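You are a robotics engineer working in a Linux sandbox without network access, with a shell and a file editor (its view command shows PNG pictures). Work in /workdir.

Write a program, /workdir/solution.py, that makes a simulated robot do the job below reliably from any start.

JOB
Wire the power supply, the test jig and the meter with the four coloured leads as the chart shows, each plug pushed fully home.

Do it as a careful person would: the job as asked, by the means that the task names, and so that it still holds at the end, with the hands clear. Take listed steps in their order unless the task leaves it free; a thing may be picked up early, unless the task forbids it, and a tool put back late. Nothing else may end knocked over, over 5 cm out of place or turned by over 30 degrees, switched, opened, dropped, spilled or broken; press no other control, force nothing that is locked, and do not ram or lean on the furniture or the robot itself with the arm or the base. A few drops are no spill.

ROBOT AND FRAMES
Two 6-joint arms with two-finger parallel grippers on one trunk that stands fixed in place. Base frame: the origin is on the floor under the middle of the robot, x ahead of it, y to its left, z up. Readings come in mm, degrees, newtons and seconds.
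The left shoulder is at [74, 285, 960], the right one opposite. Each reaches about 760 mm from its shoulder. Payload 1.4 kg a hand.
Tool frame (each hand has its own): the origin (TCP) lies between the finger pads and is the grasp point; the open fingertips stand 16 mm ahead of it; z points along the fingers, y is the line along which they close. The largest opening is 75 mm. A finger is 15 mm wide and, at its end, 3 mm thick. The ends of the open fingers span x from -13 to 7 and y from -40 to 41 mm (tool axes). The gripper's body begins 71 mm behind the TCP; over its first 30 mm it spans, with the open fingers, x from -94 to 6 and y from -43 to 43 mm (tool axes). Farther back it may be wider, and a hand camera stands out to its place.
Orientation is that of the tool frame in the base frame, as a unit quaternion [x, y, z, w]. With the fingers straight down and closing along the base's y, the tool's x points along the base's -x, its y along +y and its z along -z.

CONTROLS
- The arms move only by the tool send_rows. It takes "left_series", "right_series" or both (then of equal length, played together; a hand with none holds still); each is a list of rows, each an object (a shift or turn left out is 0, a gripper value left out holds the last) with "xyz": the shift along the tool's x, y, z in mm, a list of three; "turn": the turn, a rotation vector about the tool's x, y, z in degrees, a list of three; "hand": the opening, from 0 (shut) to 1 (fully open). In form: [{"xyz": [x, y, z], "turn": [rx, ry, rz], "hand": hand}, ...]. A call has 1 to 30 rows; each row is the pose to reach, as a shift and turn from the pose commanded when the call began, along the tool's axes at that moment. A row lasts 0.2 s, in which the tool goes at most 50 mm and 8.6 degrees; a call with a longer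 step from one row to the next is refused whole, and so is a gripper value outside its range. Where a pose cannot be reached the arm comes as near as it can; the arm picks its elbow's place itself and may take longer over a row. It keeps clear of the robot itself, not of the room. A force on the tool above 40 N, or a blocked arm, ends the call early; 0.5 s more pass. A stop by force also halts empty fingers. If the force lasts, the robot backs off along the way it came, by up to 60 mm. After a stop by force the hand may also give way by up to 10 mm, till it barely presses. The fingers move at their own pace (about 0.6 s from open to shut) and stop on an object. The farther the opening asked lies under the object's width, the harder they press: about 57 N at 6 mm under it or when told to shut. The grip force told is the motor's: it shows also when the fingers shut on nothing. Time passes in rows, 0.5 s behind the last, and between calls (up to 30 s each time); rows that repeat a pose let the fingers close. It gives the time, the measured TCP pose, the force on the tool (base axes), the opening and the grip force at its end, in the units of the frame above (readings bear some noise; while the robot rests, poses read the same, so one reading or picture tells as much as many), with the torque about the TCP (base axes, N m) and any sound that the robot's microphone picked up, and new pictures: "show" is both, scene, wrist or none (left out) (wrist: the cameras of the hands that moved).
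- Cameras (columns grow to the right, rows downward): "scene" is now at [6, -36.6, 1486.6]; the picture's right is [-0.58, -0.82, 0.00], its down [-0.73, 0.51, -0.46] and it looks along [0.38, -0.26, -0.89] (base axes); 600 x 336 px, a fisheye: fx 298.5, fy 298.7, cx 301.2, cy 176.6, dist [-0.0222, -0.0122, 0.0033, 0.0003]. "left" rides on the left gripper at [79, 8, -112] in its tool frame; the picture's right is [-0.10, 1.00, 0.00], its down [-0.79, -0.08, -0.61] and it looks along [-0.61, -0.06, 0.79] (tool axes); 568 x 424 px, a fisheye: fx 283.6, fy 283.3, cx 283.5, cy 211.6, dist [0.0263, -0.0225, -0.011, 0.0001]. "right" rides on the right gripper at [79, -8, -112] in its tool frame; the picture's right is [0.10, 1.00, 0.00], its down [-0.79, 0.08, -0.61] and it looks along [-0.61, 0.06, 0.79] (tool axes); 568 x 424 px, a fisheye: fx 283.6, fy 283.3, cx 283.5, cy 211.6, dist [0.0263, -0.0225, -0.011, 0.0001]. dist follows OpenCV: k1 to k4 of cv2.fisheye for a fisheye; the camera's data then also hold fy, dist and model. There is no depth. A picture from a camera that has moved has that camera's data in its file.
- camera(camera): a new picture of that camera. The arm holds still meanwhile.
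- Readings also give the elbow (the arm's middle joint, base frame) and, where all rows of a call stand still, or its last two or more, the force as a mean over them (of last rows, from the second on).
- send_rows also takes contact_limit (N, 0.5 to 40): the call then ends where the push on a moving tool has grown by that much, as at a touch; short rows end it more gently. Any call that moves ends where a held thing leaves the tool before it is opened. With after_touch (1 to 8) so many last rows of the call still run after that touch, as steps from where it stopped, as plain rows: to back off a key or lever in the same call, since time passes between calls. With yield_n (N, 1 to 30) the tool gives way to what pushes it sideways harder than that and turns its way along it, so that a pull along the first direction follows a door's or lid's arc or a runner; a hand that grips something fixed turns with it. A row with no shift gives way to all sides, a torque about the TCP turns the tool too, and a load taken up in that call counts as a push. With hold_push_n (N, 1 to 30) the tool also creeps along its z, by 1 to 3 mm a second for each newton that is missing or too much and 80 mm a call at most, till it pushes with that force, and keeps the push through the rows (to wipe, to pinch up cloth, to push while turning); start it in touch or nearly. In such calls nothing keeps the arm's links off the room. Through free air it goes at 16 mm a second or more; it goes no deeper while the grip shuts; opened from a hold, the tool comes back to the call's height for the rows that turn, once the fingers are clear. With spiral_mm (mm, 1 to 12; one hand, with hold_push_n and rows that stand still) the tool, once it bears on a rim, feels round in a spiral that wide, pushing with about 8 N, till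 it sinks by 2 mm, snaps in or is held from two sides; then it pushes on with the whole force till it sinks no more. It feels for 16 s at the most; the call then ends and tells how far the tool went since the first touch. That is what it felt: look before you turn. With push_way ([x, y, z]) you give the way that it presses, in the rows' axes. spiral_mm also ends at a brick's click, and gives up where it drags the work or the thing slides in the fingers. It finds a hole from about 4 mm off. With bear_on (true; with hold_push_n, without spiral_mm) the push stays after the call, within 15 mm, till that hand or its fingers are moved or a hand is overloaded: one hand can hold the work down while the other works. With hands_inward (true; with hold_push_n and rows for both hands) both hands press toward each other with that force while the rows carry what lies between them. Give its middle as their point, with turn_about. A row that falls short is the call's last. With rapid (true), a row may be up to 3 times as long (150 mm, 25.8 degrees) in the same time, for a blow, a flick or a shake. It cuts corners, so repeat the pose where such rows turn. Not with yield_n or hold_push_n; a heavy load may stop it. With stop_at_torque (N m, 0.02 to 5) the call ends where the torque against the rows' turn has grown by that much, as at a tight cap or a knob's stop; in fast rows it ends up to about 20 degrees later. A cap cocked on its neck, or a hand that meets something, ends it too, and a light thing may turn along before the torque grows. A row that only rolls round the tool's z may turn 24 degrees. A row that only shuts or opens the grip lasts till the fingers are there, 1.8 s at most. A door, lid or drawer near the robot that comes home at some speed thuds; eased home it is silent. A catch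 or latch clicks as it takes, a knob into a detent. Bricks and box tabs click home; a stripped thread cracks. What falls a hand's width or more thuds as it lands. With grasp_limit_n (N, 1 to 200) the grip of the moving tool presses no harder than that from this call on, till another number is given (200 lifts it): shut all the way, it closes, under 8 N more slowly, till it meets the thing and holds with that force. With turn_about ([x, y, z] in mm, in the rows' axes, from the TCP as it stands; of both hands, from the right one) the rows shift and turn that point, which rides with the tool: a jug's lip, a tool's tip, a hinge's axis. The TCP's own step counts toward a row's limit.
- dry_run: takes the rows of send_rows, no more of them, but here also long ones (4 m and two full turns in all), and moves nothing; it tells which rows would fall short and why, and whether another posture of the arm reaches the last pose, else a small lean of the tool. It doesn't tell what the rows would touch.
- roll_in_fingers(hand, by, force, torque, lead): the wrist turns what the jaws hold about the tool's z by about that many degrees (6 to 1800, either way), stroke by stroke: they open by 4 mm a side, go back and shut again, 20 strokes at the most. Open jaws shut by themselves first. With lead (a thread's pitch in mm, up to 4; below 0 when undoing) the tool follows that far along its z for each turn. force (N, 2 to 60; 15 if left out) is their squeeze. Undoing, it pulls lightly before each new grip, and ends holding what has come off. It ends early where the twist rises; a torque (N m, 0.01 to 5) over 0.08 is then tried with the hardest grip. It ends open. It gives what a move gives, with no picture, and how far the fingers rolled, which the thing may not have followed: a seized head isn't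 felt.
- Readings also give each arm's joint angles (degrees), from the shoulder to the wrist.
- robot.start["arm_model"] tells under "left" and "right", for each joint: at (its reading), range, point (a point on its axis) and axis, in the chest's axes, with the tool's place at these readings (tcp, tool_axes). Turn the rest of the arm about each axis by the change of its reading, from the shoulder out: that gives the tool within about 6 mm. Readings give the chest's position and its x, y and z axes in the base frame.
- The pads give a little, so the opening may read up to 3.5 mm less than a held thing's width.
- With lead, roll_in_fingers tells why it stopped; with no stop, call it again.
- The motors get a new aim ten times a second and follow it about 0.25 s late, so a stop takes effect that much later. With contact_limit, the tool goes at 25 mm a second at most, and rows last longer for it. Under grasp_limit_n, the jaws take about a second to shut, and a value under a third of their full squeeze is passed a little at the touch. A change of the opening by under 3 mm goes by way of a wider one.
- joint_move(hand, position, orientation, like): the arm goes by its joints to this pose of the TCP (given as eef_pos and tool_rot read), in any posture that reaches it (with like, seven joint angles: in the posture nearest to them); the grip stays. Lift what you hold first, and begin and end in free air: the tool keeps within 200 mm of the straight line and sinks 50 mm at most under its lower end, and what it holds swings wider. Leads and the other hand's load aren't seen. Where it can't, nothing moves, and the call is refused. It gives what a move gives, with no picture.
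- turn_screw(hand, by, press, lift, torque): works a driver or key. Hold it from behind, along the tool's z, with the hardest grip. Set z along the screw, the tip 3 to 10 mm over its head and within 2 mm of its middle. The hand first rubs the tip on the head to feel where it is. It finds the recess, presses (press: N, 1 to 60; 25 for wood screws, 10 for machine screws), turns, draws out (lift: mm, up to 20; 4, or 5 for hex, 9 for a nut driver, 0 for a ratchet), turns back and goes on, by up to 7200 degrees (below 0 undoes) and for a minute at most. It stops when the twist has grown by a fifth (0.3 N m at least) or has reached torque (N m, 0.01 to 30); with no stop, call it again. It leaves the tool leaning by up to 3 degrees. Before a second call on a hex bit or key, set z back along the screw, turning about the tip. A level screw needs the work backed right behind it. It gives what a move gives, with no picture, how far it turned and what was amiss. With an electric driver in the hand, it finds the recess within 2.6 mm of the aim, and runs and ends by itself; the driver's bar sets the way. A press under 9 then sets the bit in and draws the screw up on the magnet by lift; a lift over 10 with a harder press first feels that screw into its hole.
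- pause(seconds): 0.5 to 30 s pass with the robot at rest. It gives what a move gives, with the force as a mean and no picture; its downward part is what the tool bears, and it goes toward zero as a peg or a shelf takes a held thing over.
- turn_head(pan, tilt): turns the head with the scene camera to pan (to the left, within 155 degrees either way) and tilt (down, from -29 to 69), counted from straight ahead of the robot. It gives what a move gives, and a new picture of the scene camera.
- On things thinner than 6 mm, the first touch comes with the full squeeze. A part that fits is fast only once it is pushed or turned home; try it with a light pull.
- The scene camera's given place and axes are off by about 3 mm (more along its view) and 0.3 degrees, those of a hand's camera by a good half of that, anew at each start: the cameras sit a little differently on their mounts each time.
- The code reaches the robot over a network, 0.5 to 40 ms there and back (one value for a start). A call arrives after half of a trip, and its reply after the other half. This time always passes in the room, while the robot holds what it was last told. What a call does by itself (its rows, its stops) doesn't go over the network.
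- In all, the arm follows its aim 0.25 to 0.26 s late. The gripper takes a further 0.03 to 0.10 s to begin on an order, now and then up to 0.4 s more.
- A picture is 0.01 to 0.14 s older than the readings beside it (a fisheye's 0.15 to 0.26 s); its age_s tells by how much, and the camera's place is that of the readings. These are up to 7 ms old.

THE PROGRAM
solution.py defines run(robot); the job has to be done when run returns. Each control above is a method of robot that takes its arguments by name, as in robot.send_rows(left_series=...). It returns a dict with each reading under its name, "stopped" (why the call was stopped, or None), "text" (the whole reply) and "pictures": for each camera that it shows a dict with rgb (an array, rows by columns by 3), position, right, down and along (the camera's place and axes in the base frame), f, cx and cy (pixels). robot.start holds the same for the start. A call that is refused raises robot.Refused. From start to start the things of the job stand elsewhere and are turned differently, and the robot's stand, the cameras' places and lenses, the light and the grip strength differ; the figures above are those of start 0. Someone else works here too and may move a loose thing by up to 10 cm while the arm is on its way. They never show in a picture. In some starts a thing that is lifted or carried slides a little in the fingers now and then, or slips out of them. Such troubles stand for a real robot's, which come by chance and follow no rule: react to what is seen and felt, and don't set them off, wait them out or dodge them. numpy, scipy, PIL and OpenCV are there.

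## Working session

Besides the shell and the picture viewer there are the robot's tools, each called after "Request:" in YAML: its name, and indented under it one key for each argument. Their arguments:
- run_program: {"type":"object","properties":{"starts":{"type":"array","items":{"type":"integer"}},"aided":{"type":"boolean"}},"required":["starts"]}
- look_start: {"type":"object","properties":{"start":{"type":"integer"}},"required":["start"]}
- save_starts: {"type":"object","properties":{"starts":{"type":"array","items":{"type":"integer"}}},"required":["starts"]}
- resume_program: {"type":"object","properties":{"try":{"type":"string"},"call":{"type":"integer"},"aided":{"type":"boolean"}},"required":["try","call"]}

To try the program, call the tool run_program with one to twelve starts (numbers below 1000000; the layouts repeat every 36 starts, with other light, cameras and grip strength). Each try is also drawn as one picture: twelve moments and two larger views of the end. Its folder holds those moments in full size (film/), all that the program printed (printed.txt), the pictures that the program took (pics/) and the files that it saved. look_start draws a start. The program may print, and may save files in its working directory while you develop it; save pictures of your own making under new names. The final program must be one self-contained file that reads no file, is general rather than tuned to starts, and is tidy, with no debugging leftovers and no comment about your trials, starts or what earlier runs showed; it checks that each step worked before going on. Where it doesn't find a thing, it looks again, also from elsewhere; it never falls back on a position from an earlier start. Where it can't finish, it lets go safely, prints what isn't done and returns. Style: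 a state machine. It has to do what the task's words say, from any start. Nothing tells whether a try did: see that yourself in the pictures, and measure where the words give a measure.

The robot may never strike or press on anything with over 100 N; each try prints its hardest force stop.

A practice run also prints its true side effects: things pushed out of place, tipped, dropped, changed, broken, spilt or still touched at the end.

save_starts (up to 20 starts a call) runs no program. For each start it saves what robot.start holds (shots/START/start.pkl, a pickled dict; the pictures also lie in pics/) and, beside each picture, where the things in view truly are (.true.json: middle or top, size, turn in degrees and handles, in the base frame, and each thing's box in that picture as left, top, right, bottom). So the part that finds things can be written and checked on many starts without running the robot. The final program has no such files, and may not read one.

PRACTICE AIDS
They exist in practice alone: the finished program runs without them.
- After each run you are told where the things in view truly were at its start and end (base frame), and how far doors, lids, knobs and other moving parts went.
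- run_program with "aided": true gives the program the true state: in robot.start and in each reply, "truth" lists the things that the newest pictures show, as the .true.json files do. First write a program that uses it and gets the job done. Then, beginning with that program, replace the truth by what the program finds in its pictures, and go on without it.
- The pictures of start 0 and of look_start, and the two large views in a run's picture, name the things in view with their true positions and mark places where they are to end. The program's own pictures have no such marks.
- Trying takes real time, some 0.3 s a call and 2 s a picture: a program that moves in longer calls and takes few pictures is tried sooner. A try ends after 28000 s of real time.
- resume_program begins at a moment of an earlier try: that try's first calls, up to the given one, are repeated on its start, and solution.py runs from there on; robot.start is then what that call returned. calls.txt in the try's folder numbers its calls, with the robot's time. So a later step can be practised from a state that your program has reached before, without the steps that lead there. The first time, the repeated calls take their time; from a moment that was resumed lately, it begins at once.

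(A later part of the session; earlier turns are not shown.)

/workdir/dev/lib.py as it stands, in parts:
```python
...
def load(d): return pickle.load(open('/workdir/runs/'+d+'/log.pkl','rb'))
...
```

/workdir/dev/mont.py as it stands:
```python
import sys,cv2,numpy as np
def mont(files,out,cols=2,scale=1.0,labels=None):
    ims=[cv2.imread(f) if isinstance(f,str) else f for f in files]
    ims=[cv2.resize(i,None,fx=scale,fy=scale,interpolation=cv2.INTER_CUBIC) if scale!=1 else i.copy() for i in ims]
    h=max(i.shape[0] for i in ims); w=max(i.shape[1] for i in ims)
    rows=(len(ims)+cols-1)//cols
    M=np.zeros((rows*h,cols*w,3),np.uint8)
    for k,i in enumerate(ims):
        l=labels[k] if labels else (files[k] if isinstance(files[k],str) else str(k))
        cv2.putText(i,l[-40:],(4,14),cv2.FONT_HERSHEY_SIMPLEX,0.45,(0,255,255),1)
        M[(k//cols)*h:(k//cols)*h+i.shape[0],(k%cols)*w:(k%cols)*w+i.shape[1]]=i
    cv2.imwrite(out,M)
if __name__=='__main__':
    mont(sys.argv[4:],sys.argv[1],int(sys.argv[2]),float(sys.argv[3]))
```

```bash
cd /workdir; ls; ls src dev runs; wc -l src/*.py dev/*.py; cat src/10_geometry.py src/20_fronts.py
```

```text
__pycache__
dev
pics
runs
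shots
solution.py
src
start0
v
dev:
an1.py
an2.py
an3.py
an4.py
an5.py
an6.py
ba.py
base.py
cam.py
e1.py
e2.py
e3.py
e4.py
e5.py
hook.py
kin.py
lib.py
loc0.py
mk.sh
mont.py

runs:
002_start1
004_start0
005_start1
005_start2
005_start3
005_start4
005_start5
005_start6
006_start1
007_start1
007_start5
008_start1
009_start1

src:
10_geometry.py
20_fronts.py
30_plugs.py
40_arm.py
  167 src/10_geometry.py
  141 src/20_fronts.py
   88 src/30_plugs.py
  237 src/40_arm.py
   27 dev/an1.py
   17 dev/an2.py
   29 dev/an3.py
   19 dev/an4.py
   20 dev/an5.py
   22 dev/an6.py
   64 dev/ba.py
   40 dev/base.py
   23 dev/cam.py
   18 dev/e1.py
    8 dev/e2.py
   17 dev/e3.py
   28 dev/e4.py
   26 dev/e5.py
   23 dev/hook.py
   28 dev/kin.py
   42 dev/lib.py
   62 dev/loc0.py
   14 dev/mont.py
 1160 total
import itertools
import math

import cv2
import numpy as np
from scipy.ndimage import gaussian_filter1d, map_coordinates
from scipy.spatial.transform import Rotation

EX, EY, EZ = np.eye(3)


# --------------------------------------------------------------------------- geometry

def rot(vector):
    """Rotation matrix of a rotation vector in radians."""
    x, y, z = vector
    angle = math.sqrt(x * x + y * y + z * z)
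    k = np.array([[0.0, -z, y], [z, 0.0, -x], [-y, x, 0.0]])
    if angle < 1e-8:
        return np.eye(3) + k
    return np.eye(3) + math.sin(angle) / angle * k + (1 - math.cos(angle)) / angle ** 2 * k @ k


def rotvec(matrix):
    return Rotation.from_matrix(matrix).as_rotvec()


def unit(vectors):
    return vectors / np.maximum(np.linalg.norm(vectors, axis=-1, keepdims=True), 1e-12)


def orthonormal(matrix):
    u, _, vt = np.linalg.svd(matrix)
    return u @ vt


class Pose:
    """A rigid placement: position p in mm and axes R as columns."""

    def __init__(self, p=(0.0, 0.0, 0.0), R=None):
        self.p = np.array(p, float)
        self.R = np.eye(3) if R is None else np.array(R, float)

    def __matmul__(self, other):
        return Pose(self.p + self.R @ other.p, self.R @ other.R)

    def __call__(self, points):
        return np.asarray(points, float) @ self.R.T + self.p

    def inv(self):
        return Pose(-self.R.T @ self.p, self.R.T)

    def moved(self, step):
        """Shifted by step[:3] and turned about its own origin by step[3:], both in the outer axes."""
        return Pose(self.p + step[:3], rot(step[3:]) @ self.R)

    def shifted(self, shift):
        return Pose(self.p + shift, self.R)

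    def step_to(self, other):
        return np.r_[other.p - self.p, rotvec(other.R @ self.R.T)]


def spread(mm, degrees):
    """Standard deviations of a pose step."""
    return np.r_[np.broadcast_to(mm, 3), np.radians(np.broadcast_to(degrees, 3))]


def fit_pose(pose, residuals, prior, sigma, scale=0.5, rounds=5):
    """Robust least squares for a pose that is known to lie within sigma of the prior.

    Gives the pose, its residuals and the information matrix of the residuals alone.
    """
    probe = spread(0.02, 0.005)
    for _ in range(rounds):
        error = residuals(pose)
        jacobian = np.stack([(residuals(pose.moved(d)) - error) / d.sum() for d in np.diag(probe)], axis=1)
        weighted = jacobian.T / (scale ** 2 + error ** 2)
        information = weighted @ jacobian
        pull = weighted @ error + prior.step_to(pose) / sigma ** 2
        pose = pose.moved(-np.linalg.solve(information + np.diag(sigma ** -2.0), pull))
    return pose, residuals(pose), information


class View:
    """A fisheye picture and the pose of the camera that took it."""

    FIELD = math.radians(62)

    def __init__(self, picture, pose=None):
        self.rgb = np.asarray(picture["rgb"], np.float32)
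        self.grey = self.rgb.mean(axis=2)
        self.focal = np.array([picture["f"], picture.get("fy", picture["f"])])
        self.centre = np.array([picture["cx"], picture["cy"]])
        self.dist = np.asarray(picture.get("dist", np.zeros(4)), float)
        axes = orthonormal(np.array([picture["right"], picture["down"], picture["along"]], float).T)
        self.told = Pose(picture["position"], axes)
        self.pose = pose or self.told
        self.located = False
        self.maps = None

    def _stretch(self, angle):
        k, a = self.dist, angle * angle
        return 1 + a * (k[0] + a * (k[1] + a * (k[2] + a * k[3])))

    def project(self, points, pose=None):
        pose = pose or self.pose
        local = (np.asarray(points, float) - pose.p) @ pose.R
        radius = np.maximum(np.hypot(local[..., 0], local[..., 1]), 1e-9)
        angle = np.arctan2(radius, local[..., 2])
        stretch = self._stretch(np.minimum(angle, 1.3))
        return self.centre + self.focal * local[..., :2] * (angle * stretch / radius)[..., None]

    def rays(self, pixels, pose=None):
        flat = (np.asarray(pixels, float) - self.centre) / self.focal
        radius = np.maximum(np.linalg.norm(flat, axis=-1), 1e-9)
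        angle = radius
        for _ in range(6):
            angle = radius / self._stretch(angle)
        local = np.concatenate([flat * (np.sin(angle) / radius)[..., None], np.cos(angle)[..., None]], axis=-1)
        return local @ (pose or self.pose).R.T

    def on_level(self, pixels, height):
        """Where the rays through these pixels meet a level plane."""
        rays = self.rays(pixels)
        return self.pose.p + rays * ((height - self.pose.p[2]) / np.minimum(rays[..., 2], -1e-3))[..., None]

    def covers(self, pixels, margin=4):
        size = np.array(self.grey.shape[::-1])
        inside = ((pixels >= margin) & (pixels < size - margin - 1)).all(axis=-1)
        return inside & (np.linalg.norm((pixels - self.centre) / self.focal, axis=-1) < self.FIELD)

    def flatten(self, image, origin, across, down, size):
        """The image as it would look on a plane, with the plane's points and which of them are in view."""
        columns, rows = np.meshgrid(np.arange(size[0]), np.arange(size[1]))
        points = np.asarray(origin, float) + columns[..., None] * across + rows[..., None] * down
        pixels = self.project(points).astype(np.float32)
        flat = cv2.remap(image, pixels[..., 0], pixels[..., 1], cv2.INTER_LINEAR, borderMode=cv2.BORDER_REPLICATE)
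        return flat, points, self.covers(pixels)


def sample(image, pixels):
    return map_coordinates(image, [pixels[..., 1], pixels[..., 0]], order=1, mode="nearest")


def find_edges(image, pixels, normals, reach):
    """The steepest rise of the image along each normal within reach pixels: its place and its slope."""
    offsets = np.arange(-reach - 2, reach + 2.01, 0.5)
    line = pixels[:, None] + offsets[None, :, None] * normals[:, None]
    sideways = normals[:, None, ::-1] * [1, -1]
    profile = sum(sample(image, line + k * sideways) for k in (-1, 0, 1)) / 3
    slope = 2 * gaussian_filter1d(profile, 1.6, axis=1, order=1)
    best = slope[:, 4:-4].argmax(axis=1) + 4
    before, peak, after = (slope[np.arange(len(best)), best + k] for k in (-1, 0, 1))
    fraction = np.clip(0.5 * (before - after) / np.minimum(before - 2 * peak + after, -1e-9), -1, 1)
    found = pixels + (offsets[best] + 0.5 * fraction)[:, None] * normals
    return found, np.where((peak >= before) & (peak >= after), peak, 0.0)


def edge_normals(view, points, tangents, toward, pose=None):
    """Pixels of edge points and the unit normals of the edges in the picture, on the side of toward."""
    pixels = view.project(points, pose)
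    normals = unit(view.project(points + 0.3 * tangents, pose) - pixels)[:, ::-1] * [1, -1]
    side = ((view.project(points + 0.3 * toward, pose) - pixels) * normals).sum(axis=1)
    return pixels, normals * np.where(side < 0, -1, 1)[:, None]


# --------------------------------------------------------------------------- the instruments
# Bench frame: the origin lies on the bench under the jig's middle socket, x points into the
# instruments' fronts, y to the left and z up. All that follows is reckoned in this frame.

SOCKET_HEIGHT = 43.0
RING_RADIUS = 9.57
SOCKET_Y = {"5 V": 330.0, "0 V": 275.0, "24 V": 220.0,
            "IN -": 100.0, "IN +": 50.0, "A": 0.0, "B": -50.0, "C": -100.0,
            "VOLT": -220.0, "AMP": -275.0, "COM": -330.0}
SOCKETS = np.array([[0.0, y, SOCKET_HEIGHT] for y in SOCKET_Y.values()])
FRONTS = ((180.0, 370.0, 125.0), (-133.0, 133.0, 76.0), (-370.0, -180.0, 125.0))    # y from, y to, height
DISPLAYS = ((248.3, 358.8), (-301.7, -191.2))
DISPLAY_Z = (81.9, 114.2)
RING, FOOT, DISPLAY = range(3)


def front_edges():
    """Points on the edges that show on the fronts, the way to their brighter side, and their kind."""
    edges = []
    for centre in SOCKETS:
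        for angle in np.arange(16) * np.pi / 8:
            outward = math.cos(angle) * EY + math.sin(angle) * EZ
            edges.append((centre + RING_RADIUS * outward, -outward, RING))
    for low, high, _ in FRONTS:
        edges += [(y * EY, -EZ, FOOT) for y in np.arange(low + 12, high - 10, 10)]
    for low, high in DISPLAYS:
        for z, inward in zip(DISPLAY_Z, (EZ, -EZ)):
            edges += [(y * EY + z * EZ, inward, DISPLAY) for y in np.linspace(low + 6, high - 6, 12)]
        for y, inward in ((low, EY), (high, -EY)):
            edges += [(y * EY + z * EZ, inward, DISPLAY) for z in np.linspace(DISPLAY_Z[0] + 5, DISPLAY_Z[1] - 5, 5)]
    return tuple(np.array(column) for column in zip(*edges))


EDGE_POINTS, EDGE_TOWARD, EDGE_KIND = front_edges()


class Fix:
    """A camera pose found from the fronts, with the count of the edge points that bear it out."""

    def __init__(self, pose, information, ring_points, other_points):
        self.pose, self.information = pose, information
        self.ring_points, self.other_points = ring_points, other_points
        self.support = ring_points + other_points

    @property
    def sound(self):
        return self.ring_points >= 26 and self.other_points >= 12


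def track_fronts(view, pose, prior, sigma, reaches=(5, 3, 2)):
    """Draws a rough camera pose onto the edges of the fronts."""
    green = view.rgb[..., 1]
    for reach in reaches:
        pixels, normals = edge_normals(view, EDGE_POINTS, np.cross(EDGE_TOWARD, EX), EDGE_TOWARD, pose)
        found, slope = find_edges(green, pixels, normals, reach)
        good = view.covers(pixels) & (slope > 3.0)
        if good.sum() < 20:
            return Fix(pose, np.zeros((6, 6)), 0, 0)
        points, found, normals = EDGE_POINTS[good], found[good], normals[good]
        pose, error, information = fit_pose(
            pose, lambda trial: ((view.project(points, trial) - found) * normals).sum(axis=1),
            prior, sigma, scale=0.25 * reach)
    close = EDGE_KIND[good][np.abs(error) < 0.6]
    return Fix(pose, information, int((close == RING).sum()), int((close != RING).sum()))


def find_rings(view):
    """Pixels of the white socket rings in a hand's picture whose pose is roughly known."""
    flat, points, seen = view.flatten(view.grey, (0, 430, SOCKET_HEIGHT + 70), -EY, -EZ, (860, 140))
    flat = np.log(flat + 15)
    radius = np.hypot(*np.mgrid[-15:16, -15:16])
    masks = ((radius > 3.5) & (radius < 8), radius < 2, (radius > 11.5) & (radius < 14))
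    kernels = [(mask / mask.sum()).astype(np.float32) for mask in masks]
    ring, hole, around = (cv2.filter2D(flat, -1, kernel) for kernel in kernels)
    unevenness = np.sqrt(np.maximum(cv2.filter2D(flat * flat, -1, kernels[0]) - ring * ring, 0))
    score = np.minimum(2 * (ring - hole), ring - around) - unevenness
    peaks = (score == cv2.dilate(score, np.ones((25, 25)))) & (score > 0.08) & seen
    order = np.argsort(-score[peaks])[:14]
    return view.project(points[peaks][order])


def locate_hand_camera(view, sigma):
    """Finds the pose of a hand's camera, known to within sigma of view.pose, from the fronts."""
    prior = view.pose
    rings = find_rings(view)
    rays, bearings = view.rays(rings), unit(SOCKETS - prior.p)
    gate = 3 * (sigma[3:].max() + sigma[:3].max() / np.linalg.norm(SOCKETS - prior.p, axis=1))
    pairs = np.argwhere(np.arccos(np.clip(rays @ bearings.T, -1, 1)) < gate)
    guesses = {}
    for (ring_a, socket_a), (ring_b, socket_b) in itertools.combinations(pairs, 2):
        if ring_a == ring_b or socket_a == socket_b:
            continue
        if any({(ring_a, socket_a), (ring_b, socket_b)} <= matches for matches in guesses):
            continue
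        pose, matches = prior, np.array([(ring_a, socket_a), (ring_b, socket_b)])
        for tolerance in (14, 5):
            pose, _, _ = fit_pose(pose, lambda trial: (view.project(SOCKETS[matches[:, 1]], trial)
                                                       - rings[matches[:, 0]]).ravel(), prior, sigma, 2.0, 3)
            gaps = np.linalg.norm(rings[:, None] - view.project(SOCKETS, pose), axis=2)
            matches = np.argwhere(gaps < tolerance)
            if len(matches) < 2:
                break
        surprise = ((prior.step_to(pose) / sigma) ** 2).sum()
        if len(matches) >= 2 and surprise < 60:
            guesses[frozenset(map(tuple, matches))] = (len(matches) - surprise / 12, pose)
    starts = [pose for _, pose in sorted(guesses.values(), key=lambda guess: -guess[0])[:3]] + [prior]
    fixes = [track_fronts(view, pose, prior, sigma) for pose in starts]
    best = max(fixes, key=lambda fix: fix.support - ((prior.step_to(fix.pose) / sigma) ** 2).sum())
    return best if best.sound else None


def locate_bench(view):
    """The bench frame in the base frame, from a head picture that shows the instruments."""
    pitch = 2.0
    log = np.log(view.rgb + 10)
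    brightness = log.mean(axis=2)
    blobs = np.clip(cv2.GaussianBlur(brightness, (0, 0), 1.3) - cv2.GaussianBlur(brightness, (0, 0), 3.0), -0.1, 0.1)
    greenness = cv2.GaussianBlur(log[..., 1] - log[..., 2], (0, 0), 1.0)
    greenness = np.clip(greenness - np.median(greenness), 0, 0.15)
    displays = np.array([[0, y, np.mean(DISPLAY_Z)] for ends in DISPLAYS for y in np.linspace(*ends, 8)[1:-1]])
    layers = ((blobs, SOCKETS), (0.5 * greenness, displays))
    size, border = (760, 520), (255, 180)
    best = (-np.inf, None)
    for top in np.arange(680.0, 801.0, 10.0):
        flats = [view.flatten(image, (1060, 760, top + points[0, 2]), -pitch * EY, -pitch * EX, size)[0]
                 for image, points in layers]
        for yaw in np.radians(np.arange(-15, 15.1, 1.0)):
            total = 0
            for flat, (_, points) in zip(flats, layers):
                for dx, dy, _ in np.rint(points @ rot(yaw * EZ).T / pitch).astype(int):
                    total = total + flat[border[1] - dx:size[1] - border[1] - dx,
                                         border[0] - dy:size[0] - border[0] - dy]
            row, column = np.unravel_index(total.argmax(), total.shape)
            if total[row, column] > best[0]:
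                origin = (1060 - pitch * (row + border[1]), 760 - pitch * (column + border[0]), top)
                best = (total[row, column], Pose(origin, rot(yaw * EZ)))
    rough = best[1].inv() @ view.pose
    fix = track_fronts(view, rough, rough, spread(15.0, (0.3, 0.05, 1.0)), reaches=(2, 2, 1.5))
    return view.pose @ fix.pose.inv() if fix.ring_points >= 70 and fix.other_points >= 60 else None
```

```bash
cd /workdir; cat src/30_plugs.py src/40_arm.py
```

```text
# --------------------------------------------------------------------------- the plugs
# Plug frame: the origin is the middle of the body's front face, x runs along the pin.

BODY_LENGTH, HALF_WIDTH, BEVEL, PIN_LENGTH, SLEEVE_LENGTH = 28.0, 6.5, 1.0, 14.0, 10.0
BODY_CENTRE = np.array([-BODY_LENGTH / 2, 0.0, 0.0])
BODY_HALF = np.array([BODY_LENGTH / 2, HALF_WIDTH, HALF_WIDTH])
PIN_TIP = PIN_LENGTH * EX


def body_edges():
    """Points along the twelve edges of a plug's body, their tangents and the normals of the faces beside them."""
    edges, core = [], BODY_HALF - BEVEL
    for along in range(3):
        a, b = [axis for axis in range(3) if axis != along]
        for sign_a, sign_b in itertools.product((-1, 1), repeat=2):
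            first, second, tangent = sign_a * np.eye(3)[a], sign_b * np.eye(3)[b], np.eye(3)[along]
            for share in np.linspace(-0.85, 0.85, 12 if along == 0 else 6):
                edges.append((BODY_CENTRE + core * (first + second + share * tangent), tangent, first, second))
    return tuple(np.array(column) for column in zip(*edges))


BODY_EDGES = body_edges()


def outline(eye):
    """The body's outline from an eye in the plug frame: points, tangents and outward normals."""
    points, tangents, first, second = BODY_EDGES
    sight = eye - points
    rim = (sight * first).sum(axis=1) * (sight * second).sum(axis=1) < 0
    outward = unit(np.cross(tangents[rim], sight[rim]))
    outward *= np.sign((outward * (first + second)[rim]).sum(axis=1))[:, None]
    points = points[rim] + BEVEL * outward
    sleeve = np.linspace(-BODY_LENGTH - SLEEVE_LENGTH - 10, -BODY_LENGTH, 8)[:, None] * EX
    misses = np.linalg.norm(np.cross(unit(eye - points)[:, None], sleeve - points[:, None]), axis=2)
    clear = (misses > np.linspace(2.5, 4.2, 8)).all(axis=1)
    return points[clear], tangents[rim][clear], outward[clear]


def colour_maps(view):
    """For each lead's colour, a map that is near 0 on the bare bench and near 1 on that colour."""
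    if view.maps is None:
        spots = np.array([[x, y, 0.0] for x in np.arange(-260, -10, 12) for y in np.arange(-420, 421, 12)])
        pixels = view.project(spots)
        values = view.rgb[tuple(np.rint(pixels[view.covers(pixels)]).astype(int).T[::-1])].reshape(-1, 3)
        if len(values) < 20:
            values = view.rgb[::8, ::8].reshape(-1, 3)
        light = values[values.sum(axis=1) >= np.median(values.sum(axis=1))]
        red, green, blue = np.moveaxis(view.rgb / np.median(light, axis=0), -1, 0)
        top = np.maximum(np.maximum(red, green), blue)
        view.maps = {"red": (red - green) / 0.6,
                     "blue": (blue - red) / 0.55,
                     "yellow": (green - blue) / 0.65,
                     "black": (1 - top) / 0.75}
    return view.maps


def fit_plug(views, colour, pose, sigma, reaches=(4, 2.5, 1.5), hidden=None):
    """Draws a rough plug pose onto the body's outline. Gives the pose and the share of the outline found."""
    prior = pose
    for reach in reaches:
        matches, sought = [], 0
        for view in views:
            points, tangents, outward = outline(pose.inv()(view.pose.p))
            pixels, normals = edge_normals(view, pose(points), tangents @ pose.R.T, -outward @ pose.R.T)
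            found, slope = find_edges(colour_maps(view)[colour], pixels, normals, reach)
            visible = view.covers(pixels)
            if hidden is not None:
                visible &= ~hidden(view, pose(points))
            good = visible & (slope > 0.04)
            matches.append((view, points[good], found[good], normals[good]))
            sought += visible.sum()
        if sum(len(match[1]) for match in matches) < 8:
            return pose, 0.0
        pose, error, _ = fit_pose(
            pose, lambda trial: np.concatenate([((view.project(trial(points)) - found) * normals).sum(axis=1)
                                                for view, points, found, normals in matches]),
            prior, sigma, scale=0.3 * reach)
    return pose, (np.abs(error) < 0.8).sum() / sought


def lying(x, y, heading):
    return Pose((x, y, HALF_WIDTH), rot(heading * EZ))


def heading_of(pose):
    return math.atan2(pose.R[1, 0], pose.R[0, 0])


# --------------------------------------------------------------------------- the arms

JOINTS = [0, 1, 3, 4, 5, 6]    # the readings list a third joint that never turns
FULL_OPENING = 75.0
ROW_MM, ROW_ANGLE, MAX_ROWS = 45.0, math.radians(8.0), 30


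def tool_axes(heading, lean):
    """Tool axes with the fingers leaning forward from straight down toward a heading, both in radians."""
    return rot(heading * EZ) @ rot(-lean * EY) @ np.diag([-1.0, 1.0, -1.0])


class Chain:
    """The kinematics of one arm as its motors read it, in the base frame."""

    def __init__(self, start, side):
        model = start["arm_model"][side]
        chest = Pose(start["chest position"], orthonormal(np.array(start["chest axes"], float).T))
        self.home = np.radians(model["at"])[JOINTS]
        self.limits = np.radians(model["range"])[JOINTS]
        self.points = chest(model["point"])[JOINTS]
        self.axes = unit(np.array(model["axis"], float)[JOINTS] @ chest.R.T)
        self.tool = chest @ Pose(model["tcp"], orthonormal(np.array(model["tool_axes"], float).T))

    def forward(self, joints):
        """The tool's pose and its Jacobian."""
        link, axes, points = Pose(), [], []
        for axis, point, angle in zip(self.axes, self.points, joints - self.home):
            axes.append(link.R @ axis)
            points.append(link(point))
            turn = rot(axis * angle)
            link = link @ Pose(point - turn @ point, turn)
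        tool = link @ self.tool
        return tool, np.vstack([np.cross(axes, tool.p - np.array(points)).T, np.array(axes).T])

    def inverse(self, goal, joints):
        weight = np.repeat([1.0, 200.0], 3)
        for _ in range(30):
            tool, jacobian = self.forward(joints)
            jacobian = jacobian * weight[:, None]
            step = np.linalg.solve(jacobian.T @ jacobian + 4 * np.eye(6), jacobian.T @ (weight * tool.step_to(goal)))
            largest = np.abs(step).max()
            joints = joints + step * min(1.0, 0.3 / max(largest, 1e-9))
            if largest < 1e-5:
                break
        return joints


class Friction:
    """Follows, joint by joint, how far the command must lead the joint for it to move either way."""

    RIPPLE = np.radians([0.1, 0.25, 0.25, 0.45, 0.15, 0.15])

    def __init__(self):
        self.bias = np.zeros(6)
        self.band = np.radians([0.33, 1.5, 0.85, 1.0, 0.7, 0.87])
        self.covariance = np.array([np.diag([ripple, 0.25 * band]) ** 2
                                    for ripple, band in zip(self.RIPPLE, self.band)])

    def lead(self, way):
        return self.bias + way * self.band

    def learn(self, way, travel, lag):
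        """Takes in a free move that ended with each joint going this way and lagging so far."""
        for j in np.flatnonzero(way):
            self.covariance[j, 0, 0] += self.RIPPLE[j] ** 2 * min(abs(travel[j]) / 0.03 + 0.05, 1.0)
            row = np.array([1.0, way[j]])
            surprise = lag[j] - self.bias[j] - way[j] * self.band[j]
            if abs(travel[j]) < math.radians(0.05):
                surprise = way[j] * (max(way[j] * surprise, 0.0) + math.radians(0.08))
            gain = self.covariance[j] @ row / (row @ self.covariance[j] @ row + math.radians(0.06) ** 2)
            self.bias[j] += gain[0] * surprise
            self.band[j] = max(self.band[j] + gain[1] * surprise, math.radians(0.1))
            self.covariance[j] -= np.outer(gain, row @ self.covariance[j])


class Arm:
    """One arm, steered in the bench frame by a model that every hand picture of the fronts corrects.

    The model's errors are: joint zeros, joint play, the arm's mount and the tool's mount.
    """

    DOUBT = np.r_[np.radians([2.0] * 6), np.radians([0.15] + [0.06] * 5), spread(8.0, 0.5), spread(4.0, 1.5)]
    SCATTER = spread(0.5, (0.1, 0.15, 0.1))

    def __init__(self, link, side):
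        self.link, self.side = link, side
        self.sign = 1.0 if side == "left" else -1.0
        self.chain = Chain(link.reply, side)
        self.friction = Friction()
        self.bench = Pose()
        self.errors = np.zeros(24)
        self.covariance = np.diag(self.DOUBT ** 2)
        self.slack = np.zeros(6)
        self.joints = self._read_joints()
        self.command = self.reading
        self.mount = self.reading.inv() @ View(link.reply["pictures"][side]).told

    # ---- readings

    def told(self, name):
        return self.link.reply[f"{self.side}_{name}"]

    @property
    def reading(self):
        return Pose(self.told("eef_pos"), Rotation.from_quat(self.told("tool_rot")).as_matrix())

    def _read_joints(self):
        return self.chain.inverse(self.reading, np.radians(self.told("joint angles"))[JOINTS])

    def refresh(self):
        joints = self._read_joints()
        play = np.maximum(self.errors[6:12], math.radians(0.05))
        self.slack = np.clip(self.slack + (joints - self.joints) / play, -1, 1)
        self.joints = joints

    # ---- the corrected model

    def true_pose(self, joints, slack=0.0, errors=None):
        errors = self.errors if errors is None else errors
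        tool, _ = self.chain.forward(joints + errors[:6] - slack * errors[6:12])
        return Pose().moved(errors[12:18]) @ self.bench.inv() @ tool @ Pose().moved(errors[18:])

    @property
    def pose(self):
        return self.true_pose(self.joints, self.slack)

    def joints_for(self, pose, near=None):
        errors = self.errors
        tool = self.bench @ Pose().moved(errors[12:18]).inv() @ pose @ Pose().moved(errors[18:]).inv()
        return self.chain.inverse(tool, (self.joints if near is None else near) + errors[:6]) - errors[:6]

    def look(self):
        """A hand picture with the camera's pose as found from the fronts, or else as the model has it."""
        view = View(self.link.call("camera", camera=self.side)["pictures"][self.side])
        view.pose = self.pose @ self.mount
        probe = 1e-3 * self.DOUBT
        jacobian = np.stack([view.pose.step_to(self.true_pose(self.joints, self.slack, self.errors + d) @ self.mount)
                             for d in np.diag(probe)], axis=1) / probe
        doubt = jacobian @ self.covariance @ jacobian.T + np.diag(self.SCATTER ** 2)
        sigma = np.sqrt(np.diag(doubt))
        fix = None
        if sigma[:3].max() < 2.0:
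            fix = track_fronts(view, view.pose, view.pose, 2 * sigma)
        if fix is None or fix.ring_points < 40 or not fix.sound:
            fix = locate_hand_camera(view, sigma + spread(2.0, 0.5))
        view.located = fix is not None
        if view.located:
            noise = np.linalg.inv(fix.information + np.diag(spread(30.0, 10.0) ** -2.0))
            surprise = view.pose.step_to(fix.pose)
            weighted = np.linalg.solve(doubt + noise, surprise)
            gain = self.covariance @ jacobian.T
            self.errors = self.errors + gain @ weighted
            self.covariance = (self.covariance - gain @ np.linalg.solve(doubt + noise, gain.T)
                               + np.diag((0.01 * self.DOUBT) ** 2))
            view.pose = view.pose.moved(doubt @ weighted)
        return view

    # ---- moving

    def send(self, commands, opening=None, **options):
        """Plays commanded poses, given in the base frame. Tells whether they ran to their end."""
        steps = []
        for goal in commands:
            last = steps[-1] if steps else self.command
            step = last.step_to(goal)
            count = math.ceil(max(np.linalg.norm(step[:3]) / ROW_MM, np.linalg.norm(step[3:]) / ROW_ANGLE, 1e-6))
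            steps += [last.moved(step * k / count) for k in range(1, count + 1)]
        for first in range(0, len(steps), MAX_ROWS):
            rows = []
            for goal in steps[first:first + MAX_ROWS]:
                local = self.command.inv() @ goal
                rows.append({"xyz": local.p.tolist(), "turn": np.degrees(rotvec(local.R)).tolist()})
                if opening is not None:
                    rows[-1]["hand"] = float(np.clip(opening / FULL_OPENING, 0, 1))
            reply = self.link.call("send_rows", **{f"{self.side}_series": rows}, **options)
            self.command = goal
            if reply["stopped"]:
                self.command = self.reading
                return False
        return True

    def follow(self, path, opening=None, rest=2, free=True, **options):
        """Takes the joints along a path, with the command leading each by its friction."""
        way, turned, last, commands = np.zeros(6), self.joints.copy(), self.joints, []
        for joints in path:
            step = joints - last
            new_way = np.where(np.abs(step) > math.radians(0.02), np.sign(step), way)
            turned = np.where(new_way != way, last, turned)
            way, last = new_way, joints
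            commands.append(self.chain.forward(joints + self.friction.lead(way))[0])
        done = self.send(commands + commands[-1:] * rest, opening, **options)
        if done and free and rest:
            lag = self.chain.inverse(self.command, self.joints) - self.joints
            self.friction.learn(way, self.joints - turned, lag)
        return done

    def go(self, *poses, speed=150.0, **options):
        """Moves the tool along straight lines through poses in the bench frame, at speed mm a second."""
        path, last = [], self.pose
        for goal in poses:
            step = last.step_to(goal)
            count = max(1, math.ceil(max(np.linalg.norm(step[:3]), 280 * np.linalg.norm(step[3:])) / (0.2 * speed)))
            for k in range(1, count + 1):
                path.append(self.joints_for(last.moved(step * k / count), path[-1] if path else None))
            last = goal
        before = path[-2] if len(path) > 1 else self.joints - self.slack * self.errors[6:12]
        path[-1] = path[-1] + np.sign(path[-1] - before) * self.errors[6:12]
        return self.follow(path, **options)

    def settle(self, goal, tolerance=1.0, tries=6):
        """Corrects the tool's pose until the readings put it within tolerance mm of the goal."""
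        for _ in range(tries):
            if np.linalg.norm(self.pose.p - goal.p) < tolerance:
                break
            self.go(goal, speed=50.0)

    def grip(self, opening, rows=4, **options):
        self.send([self.command] * rows, opening, **options)


class Link:
    """The way to the robot; it keeps the newest readings."""

    def __init__(self, robot):
        self.robot, self.reply = robot, robot.start
        self.arms = [Arm(self, side) for side in ("left", "right")]

    def call(self, name, **arguments):
        reply = getattr(self.robot, name)(**arguments)
        if "left_eef_pos" in reply:
            self.reply = reply
            for arm in self.arms:
                arm.refresh()
        return reply
```

```bash
cd /workdir; cat dev/mk.sh dev/hook.py dev/lib.py dev/e5.py
```

```text
#!/bin/bash
cd /workdir; cat src/[0-9]*.py dev/hook.py "$@" > solution.py; python3 -m py_compile solution.py
import pickle
LOG=[]
_call=Link.call
def _logged(self,name,**kw):
    r=_call(self,name,**kw)
    d=dict(r)
    d['state']={a.side:dict(q=a.joints.copy(),pose=(a.pose.p,a.pose.R),errors=a.errors.copy(),band=a.friction.band.copy(),bias=a.friction.bias.copy(),bench=(a.bench.p,a.bench.R),mount=(a.mount.p,a.mount.R)) for a in self.arms}
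    if not LOG: LOG.append(('start',{},self.robot.start))
    LOG.append((name,kw,d)); return r
Link.call=_logged
_look=Arm.look
def _look2(self,*a,**k):
    v=_look(self,*a,**k); LOG[-1][2]['view']=(v.pose.p,v.pose.R,v.located); return v
Arm.look=_look2
def note(**k): LOG[-1][2].setdefault('note',{}).update(k)
def savelog(): pickle.dump(LOG,open('log.pkl','wb'))
np.set_printoptions(precision=2,suppress=True,linewidth=200)
def begin(robot):
    link=Link(robot)
    for a in link.arms: a.go(Pose([200,a.sign*520,1000],tool_axes(a.sign*0.8,0)),speed=200)
    v=View(link.call('turn_head',pan=0,tilt=55)['pictures']['scene']); B=locate_bench(v)
    for a in link.arms: a.bench=B
    return link,B
import glob,pickle,sys,time
sys.path.insert(0,'/workdir/dev')
for _f in sorted(glob.glob('/workdir/src/[0-9]*.py')): exec(compile(open(_f).read(),_f,'exec'))
from mont import mont
np.set_printoptions(precision=2,suppress=True,linewidth=200)
def load(d): return pickle.load(open('/workdir/runs/'+d+'/log.pkl','rb'))
def pics(log,cam): return [r['pictures'][cam] for n,k,r in log if cam in r.get('pictures',{})]
def bgr(i): return np.ascontiguousarray(np.clip(i,0,255).astype(np.uint8)[...,::-1])
def views(L,side=None):
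    out=[]
    for i,(n,k,r) in enumerate(L):
        if 'view' in r and (side is None or k['camera']==side):
            v=View(r['pictures'][k['camera']],Pose(*r['view'][:2])); v.located=r['view'][2]; v.state=r['state']; v.side=k['camera']; v.i=i; v.note=r.get('note',{}); v.truth=r.get('truth')
            v.mount=Pose(*r['state'][v.side]['mount']); v.tool=v.pose@v.mount.inv(); out.append(v)
    return out
def crop(v,c,w,h,z,marks=(),lines=(),flip=True):
    x0,y0=int(round(c[0]-w/2)),int(round(c[1]-h/2))
    A=np.array([[z,0,-x0*z+z/2-.5],[0,z,-y0*z+z/2-.5]],float)
    im=bgr(cv2.warpAffine(v.rgb,A,(int(w*z),int(h*z)),flags=cv2.INTER_CUBIC))
    T=lambda p:tuple(int(round(a*8)) for a in A@[p[0],p[1],1])
    for pts,col in marks:
        for p in np.reshape(pts,(-1,2)): cv2.circle(im,T(p),14,col,-1,cv2.LINE_AA,3)
    for pts,col in lines:
        for a,b in zip(pts[:-1],pts[1:]): cv2.line(im,T(a),T(b),col,1,cv2.LINE_AA,3)
    return im[::-1,::-1].copy() if flip else im
def grid_img(v,frame,a,b,ra,rb,res,step=10,gamma=1.0):
    """plane through frame.p with axes a (right), b (up) in frame coordinates"""
    A=frame.R@a; Bv=frame.R@b
    o=frame.p+A*ra[0]+Bv*rb[1]; size=(int((ra[1]-ra[0])/res),int((rb[1]-rb[0])/res))
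    im=v.flatten(v.rgb,o,A*res,-Bv*res,size)[0]; im=bgr(255*(im/255)**gamma)
    for x in range(int(math.ceil(ra[0]/step))*step,int(ra[1]),step):
        cv2.putText(im,str(x),(int((x-ra[0])/res)-8,size[1]-4),0,0.35,(0,0,255),1)
        for y in range(int(math.ceil(rb[0]/step))*step,int(rb[1]),step):
            cv2.circle(im,(int(round((x-ra[0])/res)),int(round((rb[1]-y)/res))),1,(0,255,0) if x==0 or y==0 else (0,0,255),-1)
    for y in range(int(math.ceil(rb[0]/step))*step,int(rb[1]),step): cv2.putText(im,str(y),(0,int((rb[1]-y)/res)+4),0,0.35,(0,0,255),1)
    return im
def plug_crop(v,c,P,w=100,h=70,z=4,maps=False):
    pts,tg,ow=outline(P.inv()(v.pose.p))
    u=v
    if maps:
        import copy; u=copy.copy(v); u.rgb=np.repeat(colour_maps(v)[c][...,None],3,2)*170+30
    return crop(u,v.project(P(BODY_CENTRE)),w,h,z,[(v.project(P(pts)),(0,255,0)),(v.project(P(PIN_TIP)),(255,0,255))])
def run(robot):
    try:
        link,B=begin(robot); L,Rr=link.arms; rad=math.radians
        for a in (L,Rr):
            for p,hd in (((-150,a.sign*200,130),0),((-110,a.sign*130,90),0.2*a.sign),((-120,a.sign*190,80),-0.2*a.sign)):
                g=Pose(p,tool_axes(hd,rad(30))); a.go(g); e0=g.step_to(a.pose); pre=a.pose@a.mount; v=a.look()
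                print(a.side,'track',e0[:3],np.degrees(e0[3:]),'fix',v.located,pre.step_to(v.pose)*[1,1,1,57,57,57])
        Rr.go(Pose((-130,-130,70),tool_axes(rad(65),rad(40))))
        # the black plug at [428,125], heading -21
        c=np.array([428-540,125,6.5]); hd=rad(-21); ax=rot(hd*EZ)@EX; M=tool_axes(hd,rad(30))
        body=c-ax*9
        def tcp(tip): return Pose(tip-M@[0,0,14],M)
        L.go(tcp(body+[0,0,60]-ax*20),opening=36); L.look()
        for z in (25,5):
            g=tcp(body+[0,0,z]); L.go(g,speed=60); L.settle(g); print('at',g.step_to(L.pose)); L.look(); Rr.look()
        for z in (2,0,-2,-4):
            g=tcp(body+[0,0,z]); L.go(g,speed=30,free=False); print(z,'at',g.step_to(L.pose),L.told('ft_force'))
        L.look(); Rr.look()
        L.grip(0,rows=6); print(L.told('opening'),L.told('gripper_force')); L.look(); Rr.look()
        L.go(L.pose.shifted([0,0,40]),speed=60); L.look(); Rr.look()
        M=tool_axes(0,rad(30))
        for x in (-70,-50,-42):
            g=tcp(np.array([x,100,43])); L.go(g,speed=60); L.settle(g); print('at',g.step_to(L.pose)); L.look(); Rr.look()
        for a in link.arms: print(np.degrees(a.friction.band),np.degrees(a.friction.bias),np.degrees(a.errors[:12]))
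    finally:
        savelog()
```

```bash
cd /workdir; ls runs/009_start1 runs/009_start1/pics runs/005_start1 shots/0 shots/0/pics; cat shots/0/pics/*scene*.true.json | head -c 3000; cat dev/mont.py
```

```text
runs/005_start1:
calls.txt
film
film.png
log.pkl
pics
printed.txt
solution.py

runs/009_start1:
calls.txt
film
film.png
log.pkl
pics
printed.txt
solution.py

runs/009_start1/pics:
000_left.json
000_left.png
000_right.json
000_right.png
000_scene.json
000_scene.png
004_scene.json
004_scene.png
006_left.json
006_left.png
009_left.json
009_left.png
011_left.json
011_left.png
014_right.json
014_right.png
016_right.json
016_right.png
019_right.json
019_right.png
022_left.json
022_left.png
032_left.json
032_left.png
033_right.json
033_right.png
039_left.json
039_left.png
040_right.json
040_right.png
045_left.json
045_left.png
046_right.json
046_right.png
049_left.json
049_left.png
050_right.json
050_right.png
052_left.json
052_left.png
053_right.json
053_right.png
057_left.json
057_left.png
058_right.json
058_right.png
062_left.json
062_left.png
063_right.json
063_right.png
067_left.json
067_left.png
068_right.json
068_right.png

shots/0:
pics
start.pkl

shots/0/pics:
000_left.json
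000_left.png
000_left.true.json
000_right.json
000_right.png
000_right.true.json
000_scene.json
000_scene.png
000_scene.true.json
{"time_s": 0.0, "things": [{"name": "black test lead", "centre": [229.0, 21.0, 735.0], "corners": [[212.0, -45.0, 739.0], [341.0, -5.0, 747.0], [269.0, 127.0, 747.0], [167.0, 59.0, 718.0]], "top_z": 747.0, "box": [189, 218, 259, 286]}, {"name": "black plug", "centre": [291.0, 138.0, 746.0], "size": [13.0, 13.0, 52.0], "yaw": -62.0, "tilt": 90, "foot_top_z": [740.0, 753.0], "box": [177, 256, 193, 267]}, {"name": "black plug", "centre": [362.0, 6.0, 747.0], "size": [13.0, 13.0, 52.0], "yaw": -62.0, "tilt": 89, "foot_top_z": [740.0, 753.0], "box": [205, 210, 221, 220]}, {"name": "red test lead", "centre": [284.0, -103.0, 743.0], "corners": [[361.0, -189.0, 747.0], [380.0, -40.0, 746.0], [259.0, -33.0, 742.0], [234.0, -153.0, 742.0]], "top_z": 747.0, "box": [223, 179, 288, 240]}, {"name": "red plug", "centre": [404.0, -43.0, 746.0], "size": [13.0, 13.0, 52.0], "yaw": -96.0, "tilt": 90, "foot_top_z": [740.0, 753.0], "box": [216, 187, 225, 202]}, {"name": "red plug", "centre": [384.0, -192.0, 747.0], "size": [13.0, 13.0, 52.0], "yaw": -98.0, "tilt": 89, "foot_top_z": [740.0, 753.0], "box": [264, 165, 273, 179]}, {"name": "blue test lead", "centre": [352.0, -237.0, 743.0], "corners": [[347.0, -308.0, 742.0], [464.0, -266.0, 746.0], [398.0, -131.0, 746.0], [292.0, -197.0, 742.0]], "top_z": 746.0, "box": [248, 140, 311, 197]}, {"name": "blue plug", "centre": [420.0, -121.0, 746.0], "size": [13.0, 13.0, 52.0], "yaw": -65.0, "tilt": 90, "foot_top_z": [740.0, 753.0], "box": [234, 171, 248, 181]}, {"name": "blue plug", "centre": [486.0, -255.0, 746.0], "size": [13.0, 13.0, 52.0], "yaw": -64.0, "tilt": 90, "foot_top_z": [740.0, 753.0], "box": [261, 133, 276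, 142]}, {"name": "yellow test lead", "centre": [319.0, -383.0, 743.0], "corners": [[367.0, -488.0, 746.0], [431.0, -352.0, 746.0], [312.0, -313.0, 742.0], [261.0, -424.0, 742.0]], "top_z": 746.0, "box": [304, 127, 361, 174]}, {"name": "yellow plug", "centre": [452.0, -362.0, 746.0], "size": [13.0, 13.0, 52.0], "yaw": -115.0, "tilt": 90, "foot_top_z": [740.0, 753.0]}, {"name": "yellow plug", "centre": [389.0, -498.0, 746.0], "size": [13.0, 13.0, 52.0], "yaw": -115.0, "tilt": 90, "foot_top_z": [740.0, 753.0], "box": [346, 115, 353, 128]}, {"name": "spool of purple wire", "centre": [545.0, -560.0, 763.0], "size": [58.0, 58.0, 46.0], "yaw": -90.0, "tilt": 0, "foot_top_z": [740.0, 786.0], "box": [326, 71, 344, 92]}, {"name": "spool of grey wire", "centre": [545.0, -645.0, 763.0], "size": [58.0, 58.0, 46.0], "yaw": -90.0, "tilt": 0, "foot_top_z": [740.0, 786.0], "box": [343, 63, 362, 83]}]}import sys,cv2,numpy as np
def mont(files,out,cols=2,scale=1.0,labels=None):
    ims=[cv2.imread(f) if isinstance(f,str) else f for f in files]
    ims=[cv2.resize(i,None,fx=scale,fy=scale,interpolation=cv2.INTER_CUBIC) if scale!=1 else i.copy() for i in ims]
    h=max(i.shape[0] for i in ims); w=max(i.shape[1] for i in ims)
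    rows=(len(ims)+cols-1)//cols
    M=np.zeros((rows*h,cols*w,3),np.uint8)
    for k,i in enumerate(ims):
        l=labels[k] if labels else (files[k] if isinstance(files[k],str) else str(k))
        cv2.putText(i,l[-40:],(4,14),cv2.FONT_HERSHEY_SIMPLEX,0.45,(0,255,255),1)
        M[(k//cols)*h:(k//cols)*h+i.shape[0],(k%cols)*w:(k%cols)*w+i.shape[1]]=i
    cv2.imwrite(out,M)
if __name__=='__main__':
    mont(sys.argv[4:],sys.argv[1],int(sys.argv[2]),float(sys.argv[3]))
```

View /workdir/start0/pics/000_scene.png

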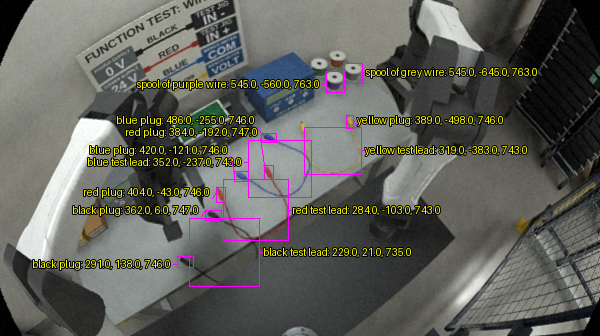

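```bash
cd /workdir; python3 -c "
import pickle,numpy as np
s=pickle.load(open('shots/0/start.pkl','rb'))
np.set_printoptions(precision=2,suppress=True,linewidth=200)
for side in ('left','right'):
    m=s['arm_model'][side]
    for k in m: print(side,k,np.array(m[k]).tolist())
"

```

```text
left at [46.67, 22.15, 0.0, 73.12, 84.19, 89.25, 45.81]
left range [[-148.0, 173.0], [-88.0, 118.0], [0.0, 0.0], [2.0, 175.0], [-88.0, 88.0], [2.0, 178.0], [-118.0, 118.0]]
left point [[60.0, 300.0, -40.9], [73.7, 285.4, 0.0], [73.7, 285.4, 0.0], [142.0, 213.0, 244.5], [313.2, 31.5, 281.7], [340.8, 2.3, 208.1], [313.6, 30.5, 172.4]]
left axis [[0.0, 0.0, -1.0], [0.7275, 0.6861, 0.0], [0.0, 0.0, 0.0], [0.7275, 0.6861, 0.0], [0.7275, 0.6861, 0.0], [0.6861, -0.7274, 0.0094], [0.0031, 0.0158, 0.9999]]
left slides [False, False, False, False, False, False, False]
left tcp [269.2, 29.1, 41.6]
left tool_axes [[-0.9999, 0.0151, 0.0028], [0.015, 0.9998, -0.0158], [-0.0031, -0.0158, -0.9999]]
right at [-45.65, 2.97, 0.0, 97.68, 78.81, 90.32, -44.82]
right range [[-148.0, 173.0], [-88.0, 118.0], [0.0, 0.0], [2.0, 175.0], [-88.0, 88.0], [2.0, 178.0], [-118.0, 118.0]]
right point [[60.0, -300.0, -40.9], [74.0, -314.3, 0.0], [74.0, -314.3, 0.0], [83.6, -324.1, 263.6], [259.6, -504.2, 277.3], [287.7, -532.9, 203.7], [260.2, -505.0, 168.0]]
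right axis [[0.0, 0.0, 1.0], [0.7151, 0.6991, 0.0], [0.0, 0.0, 0.0], [0.7151, 0.6991, 0.0], [0.7151, 0.6991, 0.0], [-0.699, 0.715, -0.0093], [0.0025, -0.0105, -0.9999]]
right slides [False, False, False, False, False, False, False]
right tcp [216.5, -505.8, 36.9]
right tool_axes [[-0.9999, 0.0144, -0.0027], [0.0144, 0.9998, -0.0105], [0.0025, -0.0105, -0.9999]]
```

```bash
cd /workdir; python3 dev/mont.py v/a.png 2 1.0 runs/009_start1/pics/022_left.png runs/009_start1/pics/067_left.png runs/009_start1/pics/068_right.png runs/009_start1/pics/004_scene.png
```

```text
(no output)
```

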